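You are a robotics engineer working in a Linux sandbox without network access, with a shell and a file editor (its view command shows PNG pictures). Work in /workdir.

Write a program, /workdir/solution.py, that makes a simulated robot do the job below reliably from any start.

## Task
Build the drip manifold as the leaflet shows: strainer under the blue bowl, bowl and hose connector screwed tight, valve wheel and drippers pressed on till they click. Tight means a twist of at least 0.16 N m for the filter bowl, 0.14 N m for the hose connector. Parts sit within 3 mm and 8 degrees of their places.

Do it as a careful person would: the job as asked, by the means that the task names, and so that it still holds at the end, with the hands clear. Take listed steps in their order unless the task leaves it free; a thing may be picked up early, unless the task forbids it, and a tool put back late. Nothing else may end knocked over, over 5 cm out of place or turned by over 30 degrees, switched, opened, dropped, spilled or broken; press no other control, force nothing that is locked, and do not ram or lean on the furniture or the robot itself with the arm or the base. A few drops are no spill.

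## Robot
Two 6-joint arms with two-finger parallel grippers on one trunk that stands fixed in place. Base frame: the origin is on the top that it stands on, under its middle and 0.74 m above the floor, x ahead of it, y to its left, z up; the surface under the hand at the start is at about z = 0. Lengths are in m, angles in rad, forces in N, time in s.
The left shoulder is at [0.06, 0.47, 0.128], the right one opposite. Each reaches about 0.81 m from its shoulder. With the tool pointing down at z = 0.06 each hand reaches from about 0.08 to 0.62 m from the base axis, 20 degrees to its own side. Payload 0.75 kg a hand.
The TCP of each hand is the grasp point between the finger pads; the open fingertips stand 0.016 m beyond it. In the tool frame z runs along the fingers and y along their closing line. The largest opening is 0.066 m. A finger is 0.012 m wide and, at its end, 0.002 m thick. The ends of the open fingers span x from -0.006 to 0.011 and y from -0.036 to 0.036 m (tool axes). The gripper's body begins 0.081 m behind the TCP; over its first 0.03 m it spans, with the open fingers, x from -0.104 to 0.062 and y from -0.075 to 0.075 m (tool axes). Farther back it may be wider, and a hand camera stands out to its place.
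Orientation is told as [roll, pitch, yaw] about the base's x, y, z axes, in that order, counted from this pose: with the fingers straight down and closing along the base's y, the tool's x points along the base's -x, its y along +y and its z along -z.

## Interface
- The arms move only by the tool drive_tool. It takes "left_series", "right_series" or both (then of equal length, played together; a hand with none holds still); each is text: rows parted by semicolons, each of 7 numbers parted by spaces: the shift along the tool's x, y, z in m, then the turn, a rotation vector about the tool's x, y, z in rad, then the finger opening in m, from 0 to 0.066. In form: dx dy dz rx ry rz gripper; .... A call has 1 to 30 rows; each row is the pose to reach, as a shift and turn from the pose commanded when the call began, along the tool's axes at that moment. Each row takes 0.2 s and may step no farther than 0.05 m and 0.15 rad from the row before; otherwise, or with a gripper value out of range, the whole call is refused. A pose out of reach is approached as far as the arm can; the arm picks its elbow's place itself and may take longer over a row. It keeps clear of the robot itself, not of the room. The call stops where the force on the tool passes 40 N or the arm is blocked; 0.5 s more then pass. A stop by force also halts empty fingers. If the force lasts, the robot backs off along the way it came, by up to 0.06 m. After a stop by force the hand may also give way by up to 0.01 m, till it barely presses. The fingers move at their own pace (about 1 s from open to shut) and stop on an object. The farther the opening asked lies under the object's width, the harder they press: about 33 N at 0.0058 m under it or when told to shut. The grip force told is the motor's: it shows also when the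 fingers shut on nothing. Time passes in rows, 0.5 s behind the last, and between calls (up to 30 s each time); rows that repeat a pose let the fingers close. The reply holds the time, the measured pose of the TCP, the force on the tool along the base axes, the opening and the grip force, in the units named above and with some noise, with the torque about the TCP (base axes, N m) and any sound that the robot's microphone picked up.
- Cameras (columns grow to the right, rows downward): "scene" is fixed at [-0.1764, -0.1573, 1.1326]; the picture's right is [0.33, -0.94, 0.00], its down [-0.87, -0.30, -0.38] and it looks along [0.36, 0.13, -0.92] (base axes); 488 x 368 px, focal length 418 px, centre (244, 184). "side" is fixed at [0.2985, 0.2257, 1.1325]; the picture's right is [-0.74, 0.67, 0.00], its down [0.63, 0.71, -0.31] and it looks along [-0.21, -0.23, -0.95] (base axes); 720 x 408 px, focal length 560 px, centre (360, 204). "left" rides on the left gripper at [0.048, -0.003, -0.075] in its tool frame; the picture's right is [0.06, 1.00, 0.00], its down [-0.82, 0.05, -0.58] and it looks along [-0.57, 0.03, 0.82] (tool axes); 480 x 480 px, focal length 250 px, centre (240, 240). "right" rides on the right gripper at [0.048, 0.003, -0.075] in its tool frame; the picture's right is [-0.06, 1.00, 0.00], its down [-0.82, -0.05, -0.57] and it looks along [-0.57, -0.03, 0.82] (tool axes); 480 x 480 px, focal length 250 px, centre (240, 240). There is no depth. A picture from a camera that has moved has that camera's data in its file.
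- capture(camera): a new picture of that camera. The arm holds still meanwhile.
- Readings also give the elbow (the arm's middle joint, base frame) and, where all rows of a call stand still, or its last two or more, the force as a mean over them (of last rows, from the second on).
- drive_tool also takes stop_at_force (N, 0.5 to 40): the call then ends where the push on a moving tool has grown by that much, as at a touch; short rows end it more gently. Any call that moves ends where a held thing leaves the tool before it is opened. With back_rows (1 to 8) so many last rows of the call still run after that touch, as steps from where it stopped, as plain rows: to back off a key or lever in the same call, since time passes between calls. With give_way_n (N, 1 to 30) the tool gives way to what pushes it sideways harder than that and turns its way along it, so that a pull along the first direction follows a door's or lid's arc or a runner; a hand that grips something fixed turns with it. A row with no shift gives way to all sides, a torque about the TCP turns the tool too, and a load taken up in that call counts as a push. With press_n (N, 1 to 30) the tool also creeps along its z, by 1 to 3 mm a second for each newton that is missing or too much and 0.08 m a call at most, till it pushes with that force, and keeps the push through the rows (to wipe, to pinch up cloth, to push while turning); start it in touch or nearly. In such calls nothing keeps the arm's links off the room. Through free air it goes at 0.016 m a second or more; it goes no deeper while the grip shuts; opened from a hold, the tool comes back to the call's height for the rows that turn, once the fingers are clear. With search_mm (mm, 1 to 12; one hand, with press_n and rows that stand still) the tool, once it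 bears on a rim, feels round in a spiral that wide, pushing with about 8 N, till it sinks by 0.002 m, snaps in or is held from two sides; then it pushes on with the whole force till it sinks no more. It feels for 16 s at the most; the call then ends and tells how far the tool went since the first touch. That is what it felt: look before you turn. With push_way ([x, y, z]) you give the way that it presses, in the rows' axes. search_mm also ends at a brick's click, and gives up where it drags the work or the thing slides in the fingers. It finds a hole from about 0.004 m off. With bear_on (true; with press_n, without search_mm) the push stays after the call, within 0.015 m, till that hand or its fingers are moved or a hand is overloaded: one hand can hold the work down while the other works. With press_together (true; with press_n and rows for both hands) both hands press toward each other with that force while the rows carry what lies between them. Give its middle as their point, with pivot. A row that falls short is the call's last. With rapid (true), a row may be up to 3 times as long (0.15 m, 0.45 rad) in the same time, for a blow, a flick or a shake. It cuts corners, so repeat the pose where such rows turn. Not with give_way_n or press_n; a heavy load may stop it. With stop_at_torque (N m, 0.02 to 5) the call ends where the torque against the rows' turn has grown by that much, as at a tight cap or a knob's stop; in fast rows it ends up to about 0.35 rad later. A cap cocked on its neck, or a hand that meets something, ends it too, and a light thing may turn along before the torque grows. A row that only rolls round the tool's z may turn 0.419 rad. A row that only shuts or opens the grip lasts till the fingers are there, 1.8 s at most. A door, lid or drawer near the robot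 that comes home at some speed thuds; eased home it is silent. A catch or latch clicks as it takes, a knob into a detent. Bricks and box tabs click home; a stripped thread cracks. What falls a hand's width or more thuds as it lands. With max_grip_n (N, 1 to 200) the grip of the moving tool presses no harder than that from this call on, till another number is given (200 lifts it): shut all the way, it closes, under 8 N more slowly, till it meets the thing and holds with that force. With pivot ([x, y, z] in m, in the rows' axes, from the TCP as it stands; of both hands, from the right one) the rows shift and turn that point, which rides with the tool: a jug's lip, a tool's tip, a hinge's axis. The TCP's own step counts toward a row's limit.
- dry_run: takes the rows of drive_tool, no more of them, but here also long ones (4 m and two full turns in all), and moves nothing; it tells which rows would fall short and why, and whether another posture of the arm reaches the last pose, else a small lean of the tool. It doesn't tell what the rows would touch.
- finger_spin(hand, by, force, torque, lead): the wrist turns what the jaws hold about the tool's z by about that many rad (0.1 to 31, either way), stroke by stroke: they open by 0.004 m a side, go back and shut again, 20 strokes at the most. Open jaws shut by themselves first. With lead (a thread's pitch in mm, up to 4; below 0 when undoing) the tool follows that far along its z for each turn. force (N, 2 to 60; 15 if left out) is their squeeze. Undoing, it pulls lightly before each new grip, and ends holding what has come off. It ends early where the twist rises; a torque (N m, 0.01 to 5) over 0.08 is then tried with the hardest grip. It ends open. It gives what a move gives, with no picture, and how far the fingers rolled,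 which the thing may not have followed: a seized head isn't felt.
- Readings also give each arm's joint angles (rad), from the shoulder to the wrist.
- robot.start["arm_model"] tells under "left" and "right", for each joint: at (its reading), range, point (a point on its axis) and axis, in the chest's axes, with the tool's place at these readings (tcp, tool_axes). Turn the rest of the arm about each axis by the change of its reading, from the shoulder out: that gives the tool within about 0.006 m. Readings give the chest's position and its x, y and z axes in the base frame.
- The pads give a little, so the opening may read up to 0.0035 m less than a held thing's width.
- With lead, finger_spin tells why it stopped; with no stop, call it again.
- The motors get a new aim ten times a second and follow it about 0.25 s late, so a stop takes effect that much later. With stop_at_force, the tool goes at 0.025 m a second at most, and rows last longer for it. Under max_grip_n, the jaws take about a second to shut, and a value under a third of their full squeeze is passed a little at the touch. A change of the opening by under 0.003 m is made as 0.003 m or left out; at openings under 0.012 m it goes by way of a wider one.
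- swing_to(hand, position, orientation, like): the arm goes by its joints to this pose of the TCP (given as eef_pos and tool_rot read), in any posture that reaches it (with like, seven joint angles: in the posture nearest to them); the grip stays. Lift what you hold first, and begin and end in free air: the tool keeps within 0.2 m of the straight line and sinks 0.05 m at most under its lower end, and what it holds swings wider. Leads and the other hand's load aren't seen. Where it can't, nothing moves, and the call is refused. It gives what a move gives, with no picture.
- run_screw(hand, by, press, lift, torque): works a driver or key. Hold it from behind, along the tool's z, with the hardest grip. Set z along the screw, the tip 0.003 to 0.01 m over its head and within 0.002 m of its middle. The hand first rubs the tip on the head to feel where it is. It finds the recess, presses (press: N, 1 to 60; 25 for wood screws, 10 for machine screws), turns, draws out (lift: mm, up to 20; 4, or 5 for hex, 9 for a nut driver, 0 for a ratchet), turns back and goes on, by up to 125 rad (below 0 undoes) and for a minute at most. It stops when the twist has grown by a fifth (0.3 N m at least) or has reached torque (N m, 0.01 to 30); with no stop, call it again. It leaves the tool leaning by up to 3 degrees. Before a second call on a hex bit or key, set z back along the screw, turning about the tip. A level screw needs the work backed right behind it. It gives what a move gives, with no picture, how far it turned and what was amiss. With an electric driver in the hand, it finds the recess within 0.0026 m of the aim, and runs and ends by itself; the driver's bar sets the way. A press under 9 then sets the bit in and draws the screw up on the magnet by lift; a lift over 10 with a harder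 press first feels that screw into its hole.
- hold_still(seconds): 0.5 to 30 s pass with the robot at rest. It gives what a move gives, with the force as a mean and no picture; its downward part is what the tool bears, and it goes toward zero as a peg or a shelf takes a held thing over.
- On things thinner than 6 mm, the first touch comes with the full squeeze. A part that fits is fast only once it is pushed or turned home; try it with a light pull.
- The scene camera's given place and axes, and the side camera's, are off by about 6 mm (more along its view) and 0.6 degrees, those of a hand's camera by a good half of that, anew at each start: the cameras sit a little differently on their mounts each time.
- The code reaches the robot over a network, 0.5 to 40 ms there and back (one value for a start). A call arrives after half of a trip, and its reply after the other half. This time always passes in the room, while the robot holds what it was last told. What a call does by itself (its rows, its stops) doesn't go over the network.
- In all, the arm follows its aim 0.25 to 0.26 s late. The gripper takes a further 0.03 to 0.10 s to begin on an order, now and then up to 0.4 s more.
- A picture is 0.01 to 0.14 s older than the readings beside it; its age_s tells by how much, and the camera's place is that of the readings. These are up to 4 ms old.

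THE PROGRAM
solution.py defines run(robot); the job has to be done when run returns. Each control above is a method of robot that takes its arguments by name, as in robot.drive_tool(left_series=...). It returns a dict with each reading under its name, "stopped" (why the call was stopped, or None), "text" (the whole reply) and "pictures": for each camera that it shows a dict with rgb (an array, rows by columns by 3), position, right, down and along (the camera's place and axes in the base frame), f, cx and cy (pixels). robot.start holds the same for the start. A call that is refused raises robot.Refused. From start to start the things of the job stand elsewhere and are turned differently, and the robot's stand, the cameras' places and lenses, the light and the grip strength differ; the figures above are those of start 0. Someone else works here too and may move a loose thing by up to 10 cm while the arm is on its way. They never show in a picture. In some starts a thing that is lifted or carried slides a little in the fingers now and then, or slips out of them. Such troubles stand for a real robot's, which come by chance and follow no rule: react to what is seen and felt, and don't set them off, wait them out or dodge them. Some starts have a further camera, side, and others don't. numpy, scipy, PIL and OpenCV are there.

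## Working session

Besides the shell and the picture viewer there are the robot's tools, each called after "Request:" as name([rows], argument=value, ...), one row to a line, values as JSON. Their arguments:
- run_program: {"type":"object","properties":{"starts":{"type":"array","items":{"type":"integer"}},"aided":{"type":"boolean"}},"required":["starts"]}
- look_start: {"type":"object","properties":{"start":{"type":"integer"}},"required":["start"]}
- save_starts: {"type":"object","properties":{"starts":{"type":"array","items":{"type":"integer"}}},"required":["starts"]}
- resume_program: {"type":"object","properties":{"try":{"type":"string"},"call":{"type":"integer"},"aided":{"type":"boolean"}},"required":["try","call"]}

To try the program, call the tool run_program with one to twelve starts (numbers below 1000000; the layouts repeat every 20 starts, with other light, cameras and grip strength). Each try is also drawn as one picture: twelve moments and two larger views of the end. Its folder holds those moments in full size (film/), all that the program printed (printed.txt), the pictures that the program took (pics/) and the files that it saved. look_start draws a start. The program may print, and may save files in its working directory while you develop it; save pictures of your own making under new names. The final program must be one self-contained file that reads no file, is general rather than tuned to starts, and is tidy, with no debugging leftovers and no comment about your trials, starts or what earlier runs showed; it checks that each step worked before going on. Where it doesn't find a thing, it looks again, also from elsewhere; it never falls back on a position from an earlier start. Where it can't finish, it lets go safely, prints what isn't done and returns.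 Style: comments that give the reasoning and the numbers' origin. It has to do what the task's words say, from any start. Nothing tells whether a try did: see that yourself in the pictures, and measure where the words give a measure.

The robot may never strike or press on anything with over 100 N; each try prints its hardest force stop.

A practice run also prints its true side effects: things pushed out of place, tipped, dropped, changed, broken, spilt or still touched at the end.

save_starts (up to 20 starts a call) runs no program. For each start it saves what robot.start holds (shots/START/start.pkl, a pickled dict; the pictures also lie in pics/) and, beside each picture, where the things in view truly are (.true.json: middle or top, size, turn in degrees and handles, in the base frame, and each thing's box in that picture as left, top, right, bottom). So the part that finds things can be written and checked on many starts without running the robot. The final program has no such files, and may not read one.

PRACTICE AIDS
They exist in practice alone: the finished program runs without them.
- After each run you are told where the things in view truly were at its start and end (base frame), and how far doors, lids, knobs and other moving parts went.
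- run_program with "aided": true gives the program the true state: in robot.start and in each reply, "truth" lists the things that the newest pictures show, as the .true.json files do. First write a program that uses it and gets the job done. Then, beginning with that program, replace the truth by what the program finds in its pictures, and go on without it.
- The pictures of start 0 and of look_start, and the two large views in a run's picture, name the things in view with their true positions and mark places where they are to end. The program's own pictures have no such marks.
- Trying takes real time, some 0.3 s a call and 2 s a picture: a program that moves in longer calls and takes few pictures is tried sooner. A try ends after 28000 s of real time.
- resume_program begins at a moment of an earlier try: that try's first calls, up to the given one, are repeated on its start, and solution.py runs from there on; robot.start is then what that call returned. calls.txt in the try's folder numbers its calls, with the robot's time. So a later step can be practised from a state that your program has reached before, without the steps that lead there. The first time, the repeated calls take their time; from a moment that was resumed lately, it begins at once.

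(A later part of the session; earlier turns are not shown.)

```bash
cd /workdir; python3 -c "
import pickle,numpy as np,cv2
ims=[]
for s in range(20):
    d=pickle.load(open(f'shots/{s}/start.pkl','rb'))
    p=d['pictures']['side']
    print(s,p['rgb'].shape,p['position'],p['along'],p['f'], d['pictures']['left']['f'],d['pictures']['right']['f'], d['pictures']['left']['rgb'].shape)
    im=cv2.resize(p['rgb'],(480,272)).copy()
    cv2.putText(im,str(s),(5,20),0,0.7,(255,255,0),2)
    ims.append(im)
g=np.vstack([np.hstack(ims[i*4:i*4+4]) for i in range(5)])
cv2.imwrite(f'view/sides.png',g[...,::-1])
d=pickle.load(open(f'shots/1/start.pkl','rb'))
cv2.imwrite('view/a.png',cv2.resize(d['pictures']['right']['rgb'][...,::-1],None,fx=2,fy=2,interpolation=cv2.INTER_CUBIC))
d=pickle.load(open(f'shots/17/start.pkl','rb'))
cv2.imwrite('view/b.png',cv2.resize(d['pictures']['scene']['rgb'][20:230,70:390,::-1],None,fx=5,fy=5,interpolation=cv2.INTER_CUBIC))
"
```

```text
0 (408, 720, 3) [0.2985 0.2257 1.1325] [-0.207  -0.2312 -0.9506] 560.5 249.6 249.6 (480, 480, 3)
1 (408, 720, 3) [-0.5501 -0.6492  0.3594] [ 0.611   0.7695 -0.1859] 560.5 249.6 249.6 (480, 480, 3)
2 (408, 720, 3) [-0.7283 -0.5232  0.4729] [ 0.7795  0.5583 -0.2839] 560.5 249.6 249.6 (480, 480, 3)
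3 (408, 720, 3) [ 0.3356 -0.9574  0.3285] [-0.1786  0.9717 -0.1547] 560.5 249.6 249.6 (480, 480, 3)
4 (408, 720, 3) [-0.3904 -0.7829  0.5201] [ 0.6077  0.7177 -0.3399] 560.5 249.6 249.6 (480, 480, 3)
5 (408, 720, 3) [ 0.2437 -0.9978  0.3365] [-0.1517  0.9751 -0.1615] 560.5 249.6 249.6 (480, 480, 3)
6 (408, 720, 3) [ 0.2447 -1.0264  0.3444] [-0.1238  0.9795 -0.159 ] 560.5 249.6 249.6 (480, 480, 3)
7 (408, 720, 3) [ 0.45   -0.9409  0.3752] [-0.3824  0.9005 -0.207 ] 560.5 249.6 249.6 (480, 480, 3)
8 (408, 720, 3) [ 0.1681 -0.9956  0.4133] [ 0.0176  0.9659 -0.2584] 560.5 249.6 249.6 (480, 480, 3)
9 (408, 720, 3) [0.0548 0.3258 1.0866] [ 0.0063 -0.3071 -0.9516] 520.3 249.6 249.6 (480, 480, 3)
10 (408, 720, 3) [-0.2574 -0.0718  1.4218] [ 0.317   0.0264 -0.9481] 560.5 249.6 249.6 (480, 480, 3)
11 (408, 720, 3) [-0.4823 -0.6902  0.4958] [ 0.7065  0.6307 -0.321 ] 560.5 249.6 249.6 (480, 480, 3)
12 (408, 720, 3) [0.953  0.4659 0.3628] [-0.8702 -0.4541 -0.1913] 560.5 249.6 249.6 (480, 480, 3)
13 (408, 720, 3) [-0.2019 -0.6742  0.8193] [ 0.4439  0.6357 -0.6315] 560.5 249.6 249.6 (480, 480, 3)
14 (408, 720, 3) [-0.8896 -0.7043  0.5745] [ 0.8125  0.4964 -0.3057] 560.5 249.6 249.6 (480, 480, 3)
15 (408, 720, 3) [-0.414  -0.8011  0.4116] [ 0.632   0.7391 -0.2332] 560.5 249.6 249.6 (480, 480, 3)
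16 (408, 720, 3) [0.4038 0.9023 0.5105] [-0.3792 -0.8382 -0.3919] 560.5 249.6 249.6 (480, 480, 3)
17 (408, 720, 3) [ 0.1941 -0.9749  0.3846] [-0.1069  0.9678 -0.228 ] 560.5 249.6 249.6 (480, 480, 3)
18 (408, 720, 3) [-0.6587 -0.6023  0.3791] [ 0.8071  0.5575 -0.1944] 560.5 249.6 249.6 (480, 480, 3)
19 (408, 720, 3) [ 0.3962 -0.891   0.5562] [-0.2149  0.8755 -0.4329] 560.5 249.6 249.6 (480, 480, 3)
```

View /workdir/view/sides.png

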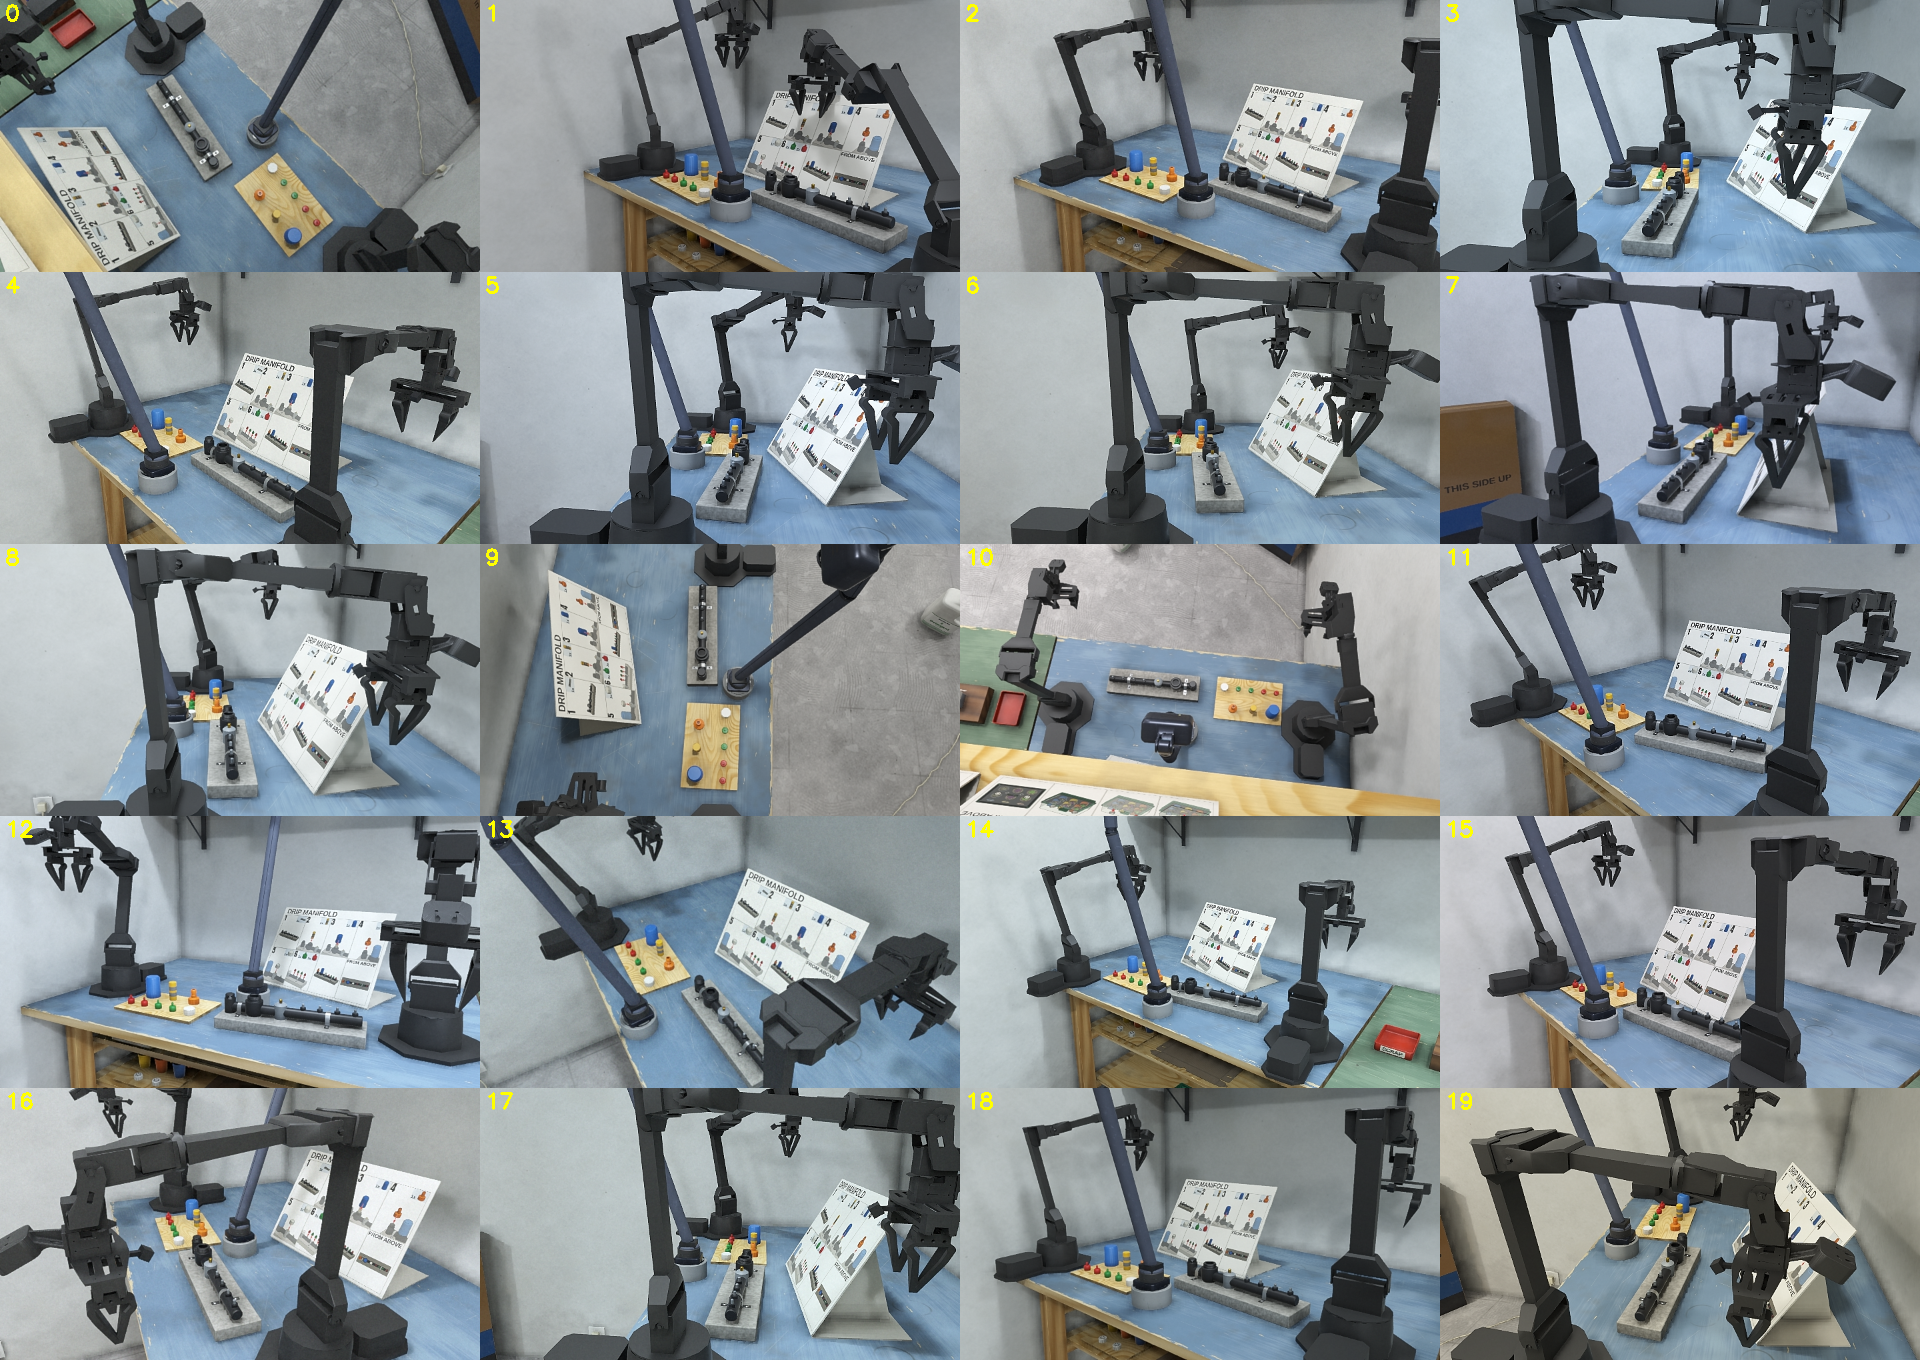

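View /workdir/view/a.png

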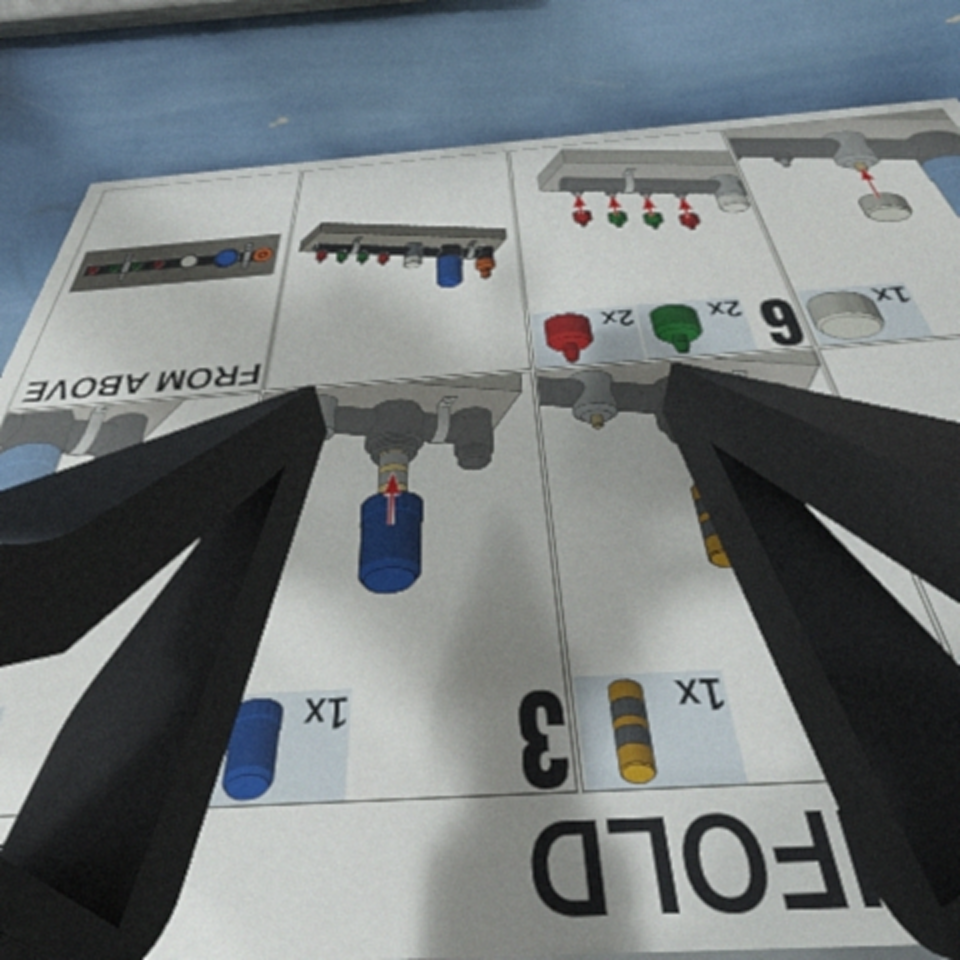

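View /workdir/view/b.png

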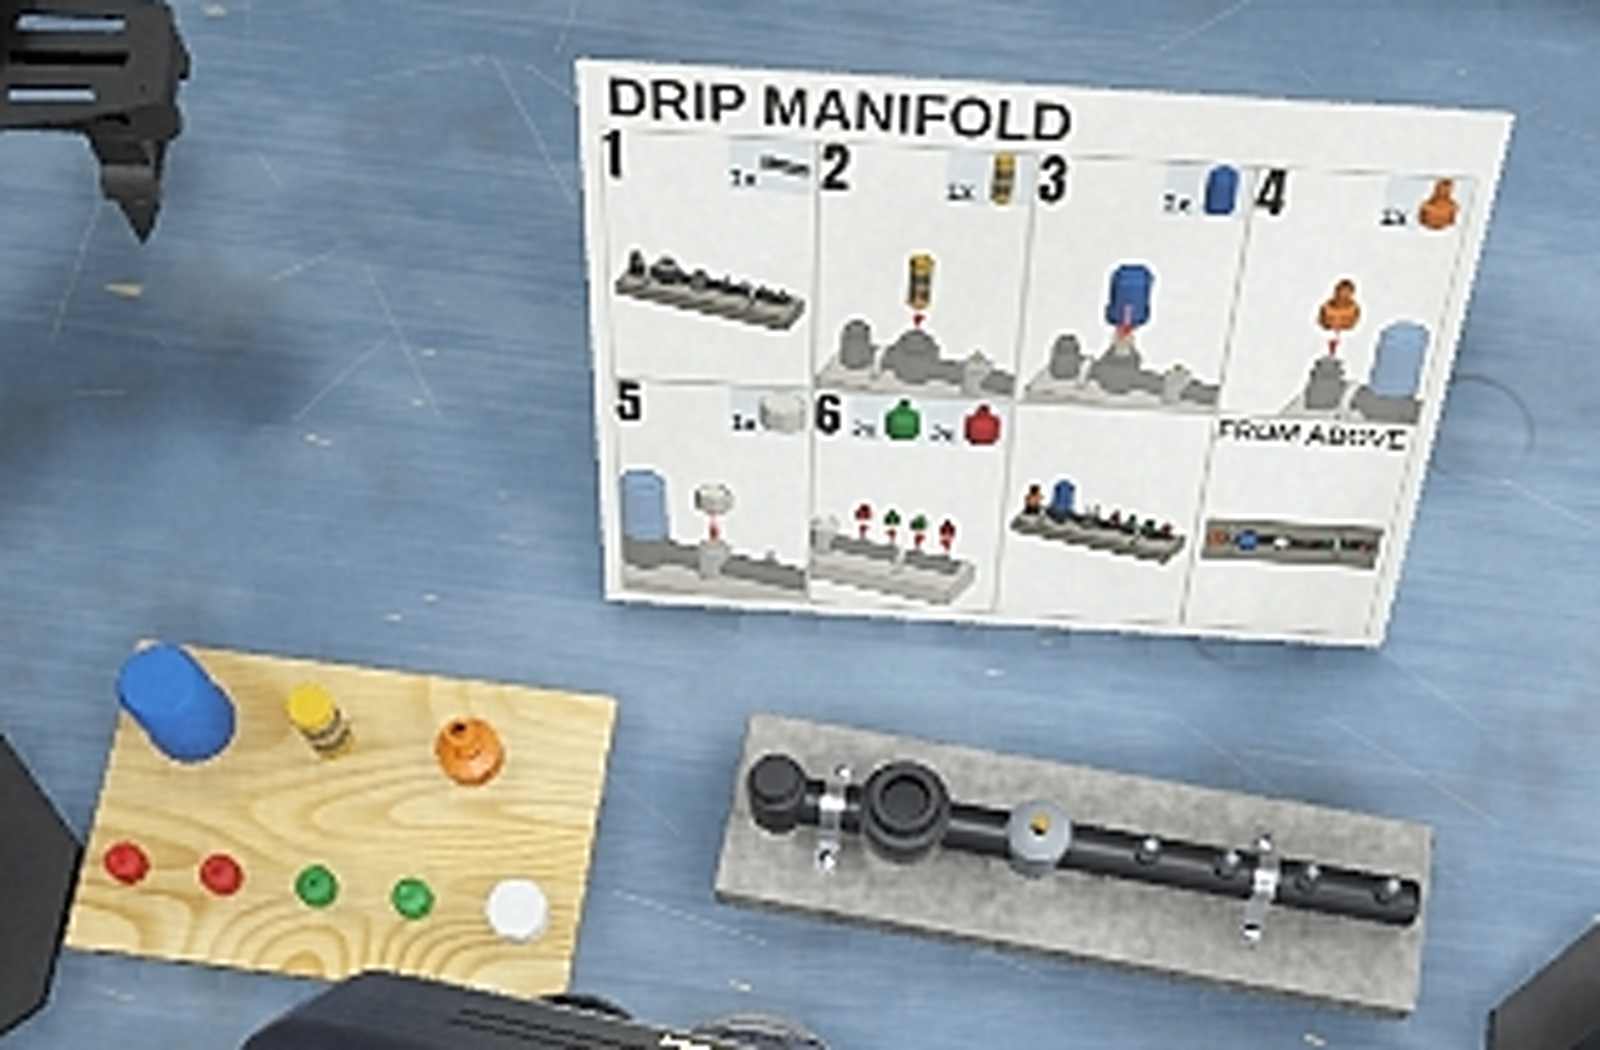

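```bash
cd /workdir; cat > tools_leaf.py <<'E'
import pickle,numpy as np,cv2
ims=[]
for s in range(20):
    d=pickle.load(open(f'shots/{s}/start.pkl','rb'))
    row=[]
    for c in ['scene','side']:
        im=d['pictures'][c]['rgb']
        import json
        th=[t for t in json.load(open(f'shots/{s}/pics/000_{c}.true.json'))['things'] if t['name']=='manifold leaflet' and 'box' in t]
        if th: 
            b=th[0]['box']; cr=im[b[1]:b[3],b[0]:b[2]]
        else:
            hsv=cv2.cvtColor(im,cv2.COLOR_RGB2HSV)
            m=((hsv[...,2]>np.percentile(hsv[...,2],88))&(hsv[...,1]<60)).astype(np.uint8)
            m=cv2.morphologyEx(m,cv2.MORPH_CLOSE,np.ones((5,5)))
            n,l,st,_=cv2.connectedComponentsWithStats(m)
            k=1+np.argmax(st[1:,4]); x,y,w,h=st[k,:4]; cr=im[y:y+h,x:x+w]
        f=min(480/cr.shape[1],380/cr.shape[0])
        cr=cv2.resize(cr,None,fx=f,fy=f,interpolation=cv2.INTER_CUBIC)
        o=np.zeros((380,480,3),np.uint8); o[:cr.shape[0],:cr.shape[1]]=cr[:380,:480]
        cv2.putText(o,str(s),(5,20),0,0.7,(255,255,0),2)
        row.append(o)
    ims.append(row[0])
g=np.vstack([np.hstack(ims[i*4:i*4+4]) for i in range(5)])
cv2.imwrite(f'view/a.png',g[...,::-1])
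E
python3 tools_leaf.py
```

```text
(no output)
```

View /workdir/view/a.png

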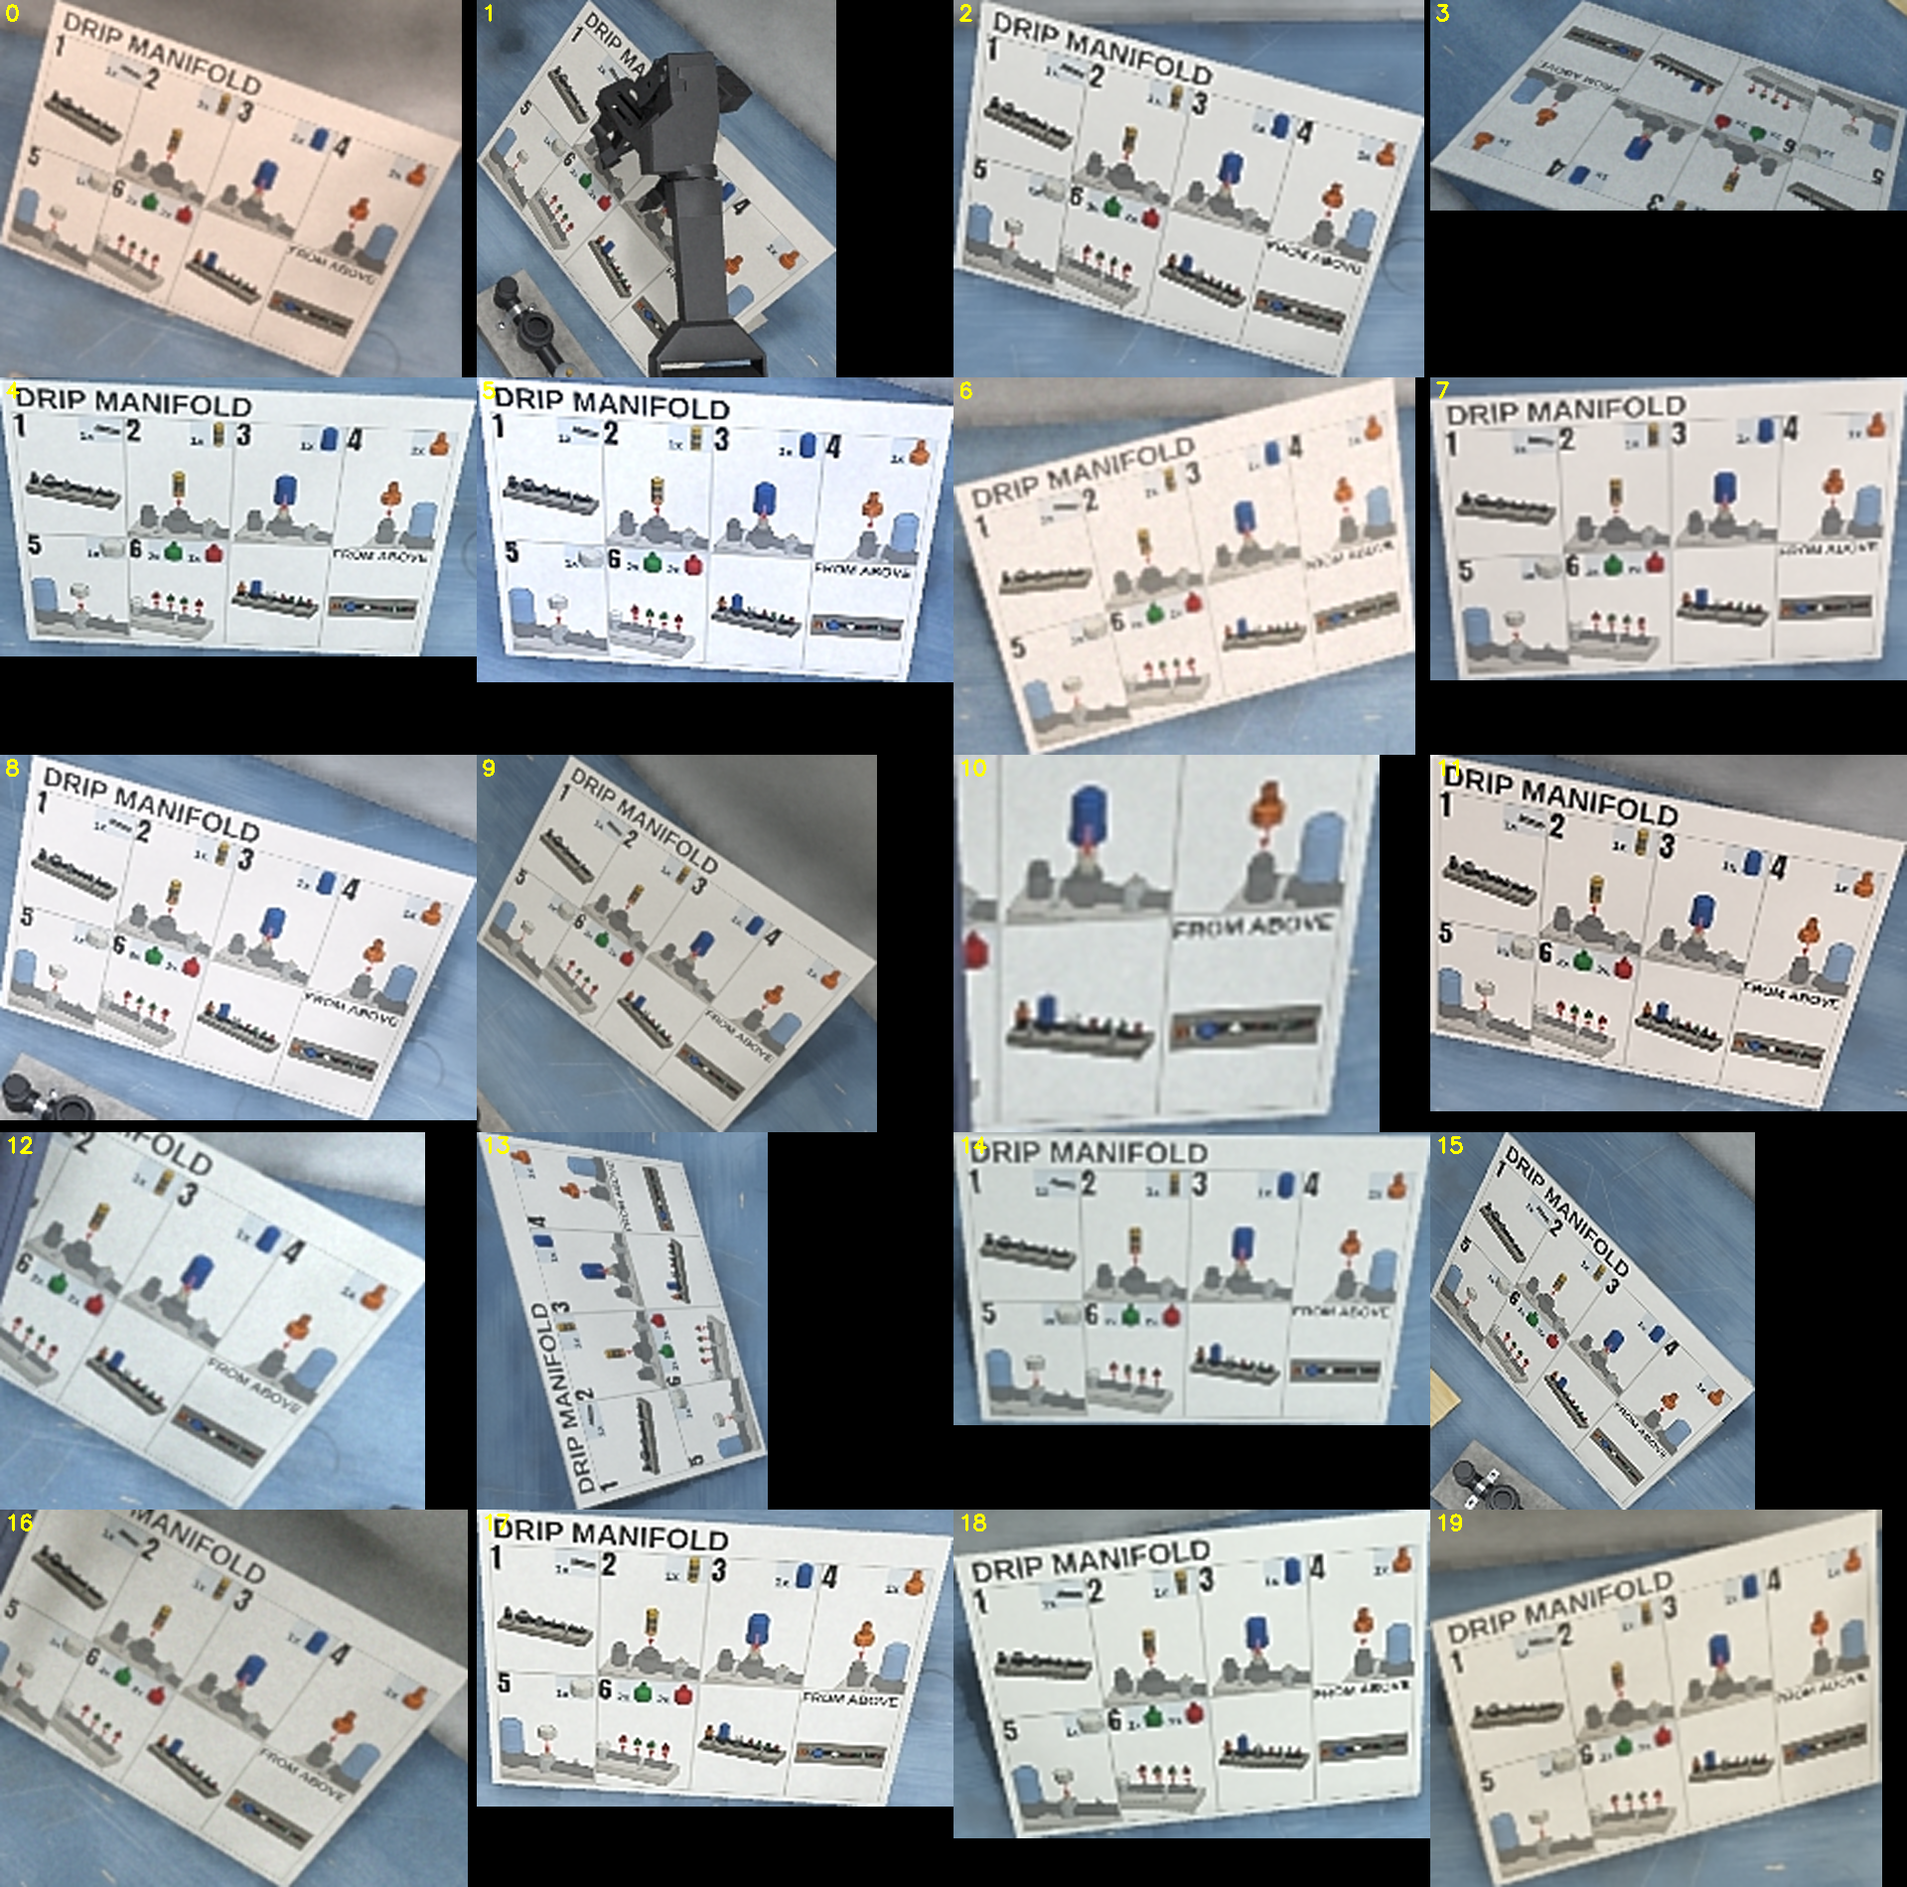

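Request:
look_start(start=37)

```text
clock: 0.0
left_eef_pos: [0.3054, 0.4358, 0.2959]
left_tool_rot: [0.002, 0.005, 0.002]
left_wrist_force: [-0.6, 0.9, -0.3]
left_moment: [0.0, -0.02, 0.05]
left_width: 0.0661
left_gripper_force: 0.1
left_joint angles: [0.138, -0.339, 0.0, 1.691, 0.0, 1.796, 0.14]
left_elbow: [0.017, 0.4758, 0.431]
right_eef_pos: [0.3957, -0.4704, 0.205]
right_tool_rot: [-0.003, 0.009, 0.004]
right_wrist_force: [-0.5, 1.6, 0.4]
right_moment: [0.0, -0.02, -0.01]
right_width: 0.0661
right_gripper_force: 0.0
right_joint angles: [0.002, -0.07, 0.0, 1.73, -0.003, 1.491, -0.002]
right_elbow: [0.0991, -0.4699, 0.4311]
chest position: [-0.0001, 0.0001, 0.1281]
chest axes: [[1.0, 0.0, 0.0], [0.0, 1.0, 0.0], [0.0, 0.0, 1.0]]
pictures: runs/002_start37/pics/000_scene.png, runs/002_start37/pics/000_right.png, runs/002_start37/pics/000_left.png, runs/002_start37/pics/000_side.png
```

View /workdir/runs/002_start37/pics/000_scene.png

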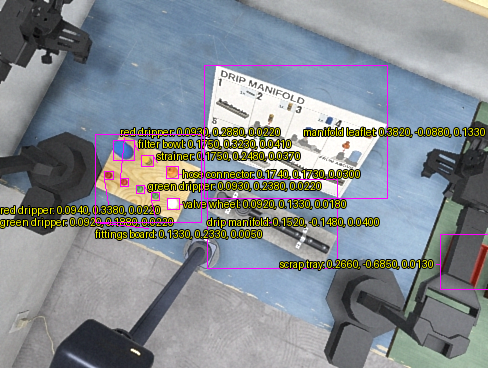

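```bash
cd /workdir; ls -R runs | head -20
```

```text
runs:
002_start37

runs/002_start37:
pics

runs/002_start37/pics:
000_left.json
000_left.png
000_right.json
000_right.png
000_scene.json
000_scene.png
000_side.json
000_side.png
```

```bash
mkdir -p /workdir/src /workdir/exp; cd /workdir; cat > exp/base.py <<'E'
import numpy as np, cv2, pickle, time, os, sys
from scipy.spatial.transform import Rotation as Rot
R_DOWN = np.diag([-1., 1., -1.])
def rot_from_rpy(rpy): return Rot.from_euler('xyz', rpy).as_matrix() @ R_DOWN
def rpy_from_rot(R): return Rot.from_matrix(R @ R_DOWN.T).as_euler('xyz')
class Rec:
    def __init__(s, robot):
        s.r = robot; s.log = [('start', {}, robot.start)]; s.last = robot.start
    def call(s, name, **kw):
        t = time.time()
        try:
            o = getattr(s.r, name)(**kw)
        except s.r.Refused as e:
            print('REFUSED', name, e); return None
        s.log.append((name, kw, o))
        if 'left_eef_pos' in o: s.last = o
        o['real'] = time.time() - t
        return o
    def pose(s, h):
        return np.array(s.last[h + '_eef_pos']), rot_from_rpy(s.last[h + '_tool_rot'])
    def move(s, h, p=None, R=None, grip=None, speed=0.03, hold=0, **kw):
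        p0, R0 = s.pose(h)
        p = p0 if p is None else np.array(p, float); R = R0 if R is None else R
        return s.rel(h, p - p0, Rot.from_matrix(R0.T @ R).as_rotvec(), grip, speed, hold, **kw)
    def rel(s, h, d, w=(0, 0, 0), grip=None, speed=0.03, hold=0, **kw):
        p0, R0 = s.pose(h)
        d = R0.T @ np.array(d, float); w = np.array(w, float)
        if grip is not None: s.__dict__['g' + h] = grip
        g = s.__dict__.get('g' + h, 0.066)
        n = int(max(1, np.ceil(np.linalg.norm(d) / speed), np.ceil(np.linalg.norm(w) / 0.14)))
        rows = [np.r_[d * k / n, w * k / n, g] for k in list(range(1, n + 1)) + [n] * hold]
        return s.call('drive_tool', **{h + '_series': ';'.join(' '.join(f'{v:.5f}' for v in r) for r in rows)}, **kw)
    def show(s, h, tag=''):
        o = s.last
        print(tag, 't=%.1f' % o['clock'], o[h + '_eef_pos'], o[h + '_tool_rot'], 'F', o[h + '_wrist_force'], 'M', o[h + '_moment'], 'w', o[h + '_width'], o[h + '_gripper_force'], o.get('stopped'), list(o.get('pictures', {})), 'real %.1f' % o.get('real', 0))
    def save(s):
        pickle.dump(s.log, open('log.pkl', 'wb'))
def down(yaw): return rot_from_rpy([0, 0, yaw])
E
cat > exp/e1.py <<'E'
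def run(robot):
    r = Rec(robot)
    print(os.getcwd(), os.path.exists('/workdir/exp/base.py'), [a for a in dir(robot) if not a.startswith('_')])
    print(robot.start['truth'])
    try:
        r.move('right', [0.30, -0.45, 0.30], down(0.2)); r.show('right'); print(r.last['text'])
        r.move('right', [0.19, -0.25, 0.22], down(1.4)); r.show('right')
        o = r.call('capture', camera='right'); print(o['text'], o.keys())
        for p in ([0.16, -0.28, 0.13], [0.16, -0.2, 0.13], [0.16, -0.12, 0.13], [0.17, -0.05, 0.13]):
            r.move('right', p, down(1.4)); r.show('right', p)
            r.call('capture', camera='right')
        for p, y in (([0.16, -0.25, 0.11], 0), ([0.16, -0.15, 0.12], 0), ([0.17, -0.06, 0.12], 0)):
            r.move('right', p, down(y)); r.show('right', p)
            r.call('capture', camera='right')
        r.move('right', [0.19, -0.25, 0.22], down(1.4)); r.show('right')
        r.move('left', [0.2, 0.25, 0.25], down(-1.0)); r.show('left')
        for p, y in (([0.11, 0.22, 0.16], -1.4), ([0.15, 0.24, 0.11], -1.4), ([0.14, 0.14, 0.09], -1.4), ([0.08, 0.14, 0.09], -1.4), ([0.09, 0.26, 0.1], -1.4)):
            r.move('left', p, down(y)); r.show('left', p)
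            r.call('capture', camera='left')
    finally:
        r.save()
E
cat exp/base.py exp/e1.py > solution.py
```

```text
(no output)
```

Request:
run_program(starts=[0], aided=true)

```text
start 0: the program ran to its end; ended at 27 s after 29 calls; force stops 0; side effects: none; picture: runs/003_start0/film.png
truly, at the start (base frame, m): drip manifold middle [0.16, -0.173, 0.04], turned -98.0 degrees; strainer middle [0.146, 0.213, 0.037], turned 86.0 degrees; filter bowl middle [0.151, 0.287, 0.041], turned 86.0 degrees; hose connector middle [0.14, 0.138, 0.03], turned 86.0 degrees; valve wheel middle [0.056, 0.104, 0.018], turned 86.0 degrees; red dripper middle [0.071, 0.308, 0.022], turned 86.0 degrees; green dripper middle [0.063, 0.209, 0.022], turned 86.0 degrees; green dripper middle [0.06, 0.159, 0.022], turned 86.0 degrees; red dripper middle [0.067, 0.259, 0.022], turned 86.0 degrees; manifold leaflet middle [0.469, -0.148, 0.133], turned -95.0 degrees; scrap tray middle [0.23, -0.717, 0.013], turned -89.0 degrees
truly, at the end (base frame, m): drip manifold middle [0.16, -0.173, 0.04], turned -98.0 degrees; strainer middle [0.146, 0.213, 0.037], turned 86.0 degrees; filter bowl middle [0.151, 0.287, 0.041], turned 86.0 degrees; hose connector middle [0.14, 0.138, 0.03], turned 86.0 degrees; valve wheel middle [0.056, 0.104, 0.018], turned 86.0 degrees; red dripper middle [0.071, 0.308, 0.022], turned 86.0 degrees; green dripper middle [0.063, 0.209, 0.022], turned 86.0 degrees; green dripper middle [0.06, 0.159, 0.022], turned 86.0 degrees; red dripper middle [0.067, 0.259, 0.022], turned 86.0 degrees; fittings board middle [0.103, 0.201, 0.005], turned -94.0 degrees; manifold leaflet middle [0.469, -0.148, 0.133], turned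 -95.0 degrees
elbow: [0.0119, -0.4739, 0.4299]
right joints allow a turn about the tool's z of: [3.142, -2.793]
chest position: [-0.0, -0.0001, 0.128]
chest axes: [[1.0, 0.0, 0.0], [0.0, 1.0, 0.0], [0.0, 0.0, 1.0]]
 t=3.9 [0.1894, -0.2516, 0.2268] [-0.028, 0.0, 1.391] F [-0.6, -0.8, 1.1] M [-0.1, 0.11, -0.04] w 0.066 0.0 None [] real 1.2
taken dict_keys(['stopped', 'text', 'taken', 'truth', 'pictures', 'real'])
[0.16, -0.28, 0.13] t=5.3 [0.1615, -0.2774, 0.1276] [0.0, 0.014, 1.412] F [2.4, 4.4, 0.7] M [-0.13, 0.04, 0.02] w 0.066 0.1 None [] real 0.7
[0.16, -0.2, 0.13] t=6.5 [0.1574, -0.2067, 0.1295] [0.002, -0.005, 1.398] F [-1.2, -3.7, -0.5] M [-0.13, 0.04, -0.03] w 0.066 0.1 None [] real 0.6
[0.16, -0.12, 0.13] t=7.7 [0.1604, -0.1186, 0.1304] [0.0, -0.007, 1.405] F [-1.5, -5.5, -1.6] M [0.13, 0.01, 0.05] w 0.066 0.1 None [] real 0.6
[0.17, -0.05, 0.13] t=8.9 [0.1708, -0.0495, 0.1293] [0.0, 0.005, 1.398] F [-1.8, -6.0, -1.7] M [0.15, -0.02, 0.0] w 0.066 0.0 None [] real 0.6
[0.16, -0.25, 0.11] t=11.4 [0.1586, -0.2434, 0.1092] [-0.009, 0.007, 0.007] F [1.6, 5.0, 0.4] M [-0.13, 0.09, 0.0] w 0.066 0.0 None [] real 1.4
[0.16, -0.15, 0.12] t=12.8 [0.1605, -0.1559, 0.1206] [0.01, -0.01, -0.005] F [-1.7, -4.6, -2.0] M [0.17, -0.01, 0.0] w 0.066 0.3 None [] real 0.7
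[0.17, -0.06, 0.12] t=14.2 [0.1723, -0.0609, 0.1211] [0.0, 0.0, -0.005] F [-0.9, -6.3, -1.9] M [0.14, -0.02, 0.03] w 0.066 0.0 None [] real 0.7
 t=17.0 [0.1902, -0.2422, 0.2187] [0.002, 0.002, 1.402] F [1.6, 4.2, 2.2] M [0.16, -0.06, 0.0] w 0.066 0.0 None [] real 1.4
 t=19.4 [0.2007, 0.2518, 0.2534] [0.009, -0.007, -0.986] F [-0.1, 0.4, 2.6] M [0.09, 0.06, 0.02] w 0.066 0.1 None [] real 1.2
[0.11, 0.22, 0.16] t=20.9 [0.1103, 0.2202, 0.1599] [0.002, 0.002, -1.407] F [1.1, -1.0, 1.7] M [0.12, -0.02, 0.0] w 0.066 0.0 None [] real 0.9
[0.15, 0.24, 0.11] t=22.1 [0.1476, 0.2385, 0.1101] [0.002, 0.002, -1.407] F [-0.2, -0.4, 2.7] M [0.11, 0.06, 0.03] w 0.066 0.1 None [] real 0.7
[0.14, 0.14, 0.09] t=23.5 [0.1417, 0.1474, 0.0848] [-0.005, 0.016, -1.405] F [-2.3, 5.0, 0.2] M [0.13, 0.01, -0.01] w 0.066 0.0 None [] real 0.7
[0.08, 0.14, 0.09] t=24.7 [0.0816, 0.1356, 0.0836] [0.003, 0.016, -1.397] F [0.6, -4.1, -1.2] M [0.13, 0.0, 0.02] w 0.066 0.0 None [] real 0.6
[0.09, 0.26, 0.1] t=26.7 [0.088, 0.2566, 0.099] [0.003, -0.005, -1.398] F [-0.7, -0.1, -1.1] M [0.09, 0.01, 0.01] w 0.066 0.0 stopped in row 5 (left hand): the arm was blocked (upper arm on something outside); the commanded pose is now the measured one [] real 1.0
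```

```bash
cd /workdir; ls runs/003_start0 runs/003_start0/pics runs/003_start0/film; head -c 2500 runs/003_start0/printed.txt; cat runs/003_start0/calls.txt | cut -c1-150 | head -8
cat > mont.py <<'E'
import sys,cv2,numpy as np
# usage: mont.py out cols scale files...
out,cols,sc=sys.argv[1],int(sys.argv[2]),float(sys.argv[3])
ims=[]
for f in sys.argv[4:]:
    im=cv2.imread(f); im=cv2.resize(im,None,fx=sc,fy=sc,interpolation=cv2.INTER_CUBIC if sc>1 else cv2.INTER_AREA)
    cv2.putText(im,f.split('/')[-1][:-4],(5,15),0,0.5,(0,255,255),1); ims.append(im)
H=max(i.shape[0] for i in ims);W=max(i.shape[1] for i in ims)
rows=-(-len(ims)//cols)
g=np.zeros((rows*H,cols*W,3),np.uint8)
for k,i in enumerate(ims): g[k//cols*H:k//cols*H+i.shape[0],k%cols*W:k%cols*W+i.shape[1]]=i
cv2.imwrite(out,g)
E
python3 mont.py view/a.png 4 1 $(ls runs/003_start0/pics/*.png | grep -v 000_)
```

```text
runs/003_start0:
calls.txt
film
film.png
log.pkl
pics
printed.txt
solution.py

runs/003_start0/film:
00_0s.png
01_0s.png
02_5s.png
03_5s.png
04_11s.png
05_11s.png
06_17s.png
07_17s.png
08_22s.png
09_22s.png
10_27s.png
11_27s.png

runs/003_start0/pics:
000_left.json
000_left.png
000_right.json
000_right.png
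000_scene.json
000_scene.png
000_side.json
000_side.png
003_right.json
003_right.png
006_right.json
006_right.png
008_right.json
008_right.png
010_right.json
010_right.png
012_right.json
012_right.png
015_right.json
015_right.png
017_right.json
017_right.png
019_right.json
019_right.png
024_left.json
024_left.png
027_left.json
027_left.png
029_left.json
029_left.png
031_left.json
031_left.png
033_left.json
033_left.png
/workdir/runs/003_start0 True ['Refused', 'start']
[{'name': 'drip manifold', 'centre': [0.16, -0.173, 0.04], 'size': [0.36, 0.1, 0.08], 'yaw': -98.0, 'tilt': 0, 'foot_top_z': [0.0, 0.08]}, {'name': 'strainer', 'centre': [0.146, 0.213, 0.037], 'size': [0.022, 0.022, 0.056], 'yaw': 86.0, 'tilt': 0, 'foot_top_z': [0.009, 0.065]}, {'name': 'filter bowl', 'centre': [0.151, 0.287, 0.041], 'size': [0.046, 0.046, 0.064], 'yaw': 86.0, 'tilt': 0, 'foot_top_z': [0.009, 0.073]}, {'name': 'hose connector', 'centre': [0.14, 0.138, 0.03], 'size': [0.034, 0.034, 0.042], 'yaw': 86.0, 'tilt': 0, 'foot_top_z': [0.009, 0.051]}, {'name': 'valve wheel', 'centre': [0.056, 0.104, 0.018], 'size': [0.032, 0.032, 0.018], 'yaw': 86.0, 'tilt': 0, 'foot_top_z': [0.009, 0.027]}, {'name': 'red dripper', 'centre': [0.071, 0.308, 0.022], 'size': [0.02, 0.02, 0.025], 'yaw': 86.0, 'tilt': 0, 'foot_top_z': [0.009, 0.034]}, {'name': 'green dripper', 'centre': [0.063, 0.209, 0.022], 'size': [0.02, 0.02, 0.025], 'yaw': 86.0, 'tilt': 0, 'foot_top_z': [0.009, 0.034]}, {'name': 'green dripper', 'centre': [0.06, 0.159, 0.022], 'size': [0.02, 0.02, 0.025], 'yaw': 86.0, 'tilt': 0, 'foot_top_z': [0.009, 0.034]}, {'name': 'red dripper', 'centre': [0.067, 0.259, 0.022], 'size': [0.02, 0.02, 0.025], 'yaw': 86.0, 'tilt': 0, 'foot_top_z': [0.009, 0.034]}, {'name': 'manifold leaflet', 'centre': [0.469, -0.148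, 0.133], 'size': [0.42, 0.193, 0.265], 'yaw': -95.0, 'tilt': 0, 'foot_top_z': [0.0, 0.265]}, {'name': 'scrap tray', 'centre': [0.23, -0.717, 0.013], 'size': [0.095, 0.13, 0.025], 'yaw': -89.0, 'tilt': 0, 'foot_top_z': [0.0, 0.025]}]
 t=1.6 [0.3011, -0.4511, 0.2943] [0.0, 0.014, 0.196] F [0.2, -1.1, -4.6] M [-0.03, -0.14, -0.02] w 0.066 0.1 None [] real 0.7
clock: 1.6
left_eef_pos: [0.3093, 0.4462, 0.3424]
left_tool_rot: [0.002, 0.01, -0.001]
left_wrist_force: [0.0, 0.2, 0.4]
left_moment: [0.05, 0.02, 0.05]
left_width: 0.066
left_gripper_force: 0.1
left_joint angles: [0.096, -0.283, 0.0, 1.482, 0.0, 1.955, 0.094]
left_elbow: [0.0329, 0.4729, 0.4328]
right_eef_pos: [0.3011, -0.4511, 0.2943]
right_tool_rot: [0.0, 0.014, 0.196]
right_wrist_force: [0.2, -1.1, -4.6]
right_moment: [-0.03, -0.14, -0.02]
right_width: 0.066
right_gripper_force: 0.1
right_joint angles: [0.08, -0.354, 0.0, 1.71, -0.002, 1.801, -0.117]
right_elbow: [0.0119, -0.4739, 0.4299]
right joints allow a turn about the tool's z of: [3.142, -2.793]
chest position: [-0.0, -0.0001, 0.128]
chest axes: [[1.0, 0.0, 0.0], [0.0, 1.0, 0.0], [0.0, 0.01 1.6 s drive_tool
2 3.9 s drive_tool
3 4.0 s capture
4 5.3 s drive_tool
5 5.3 s capture
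6 6.5 s drive_tool
7 6.5 s capture
8 7.7 s drive_tool
```

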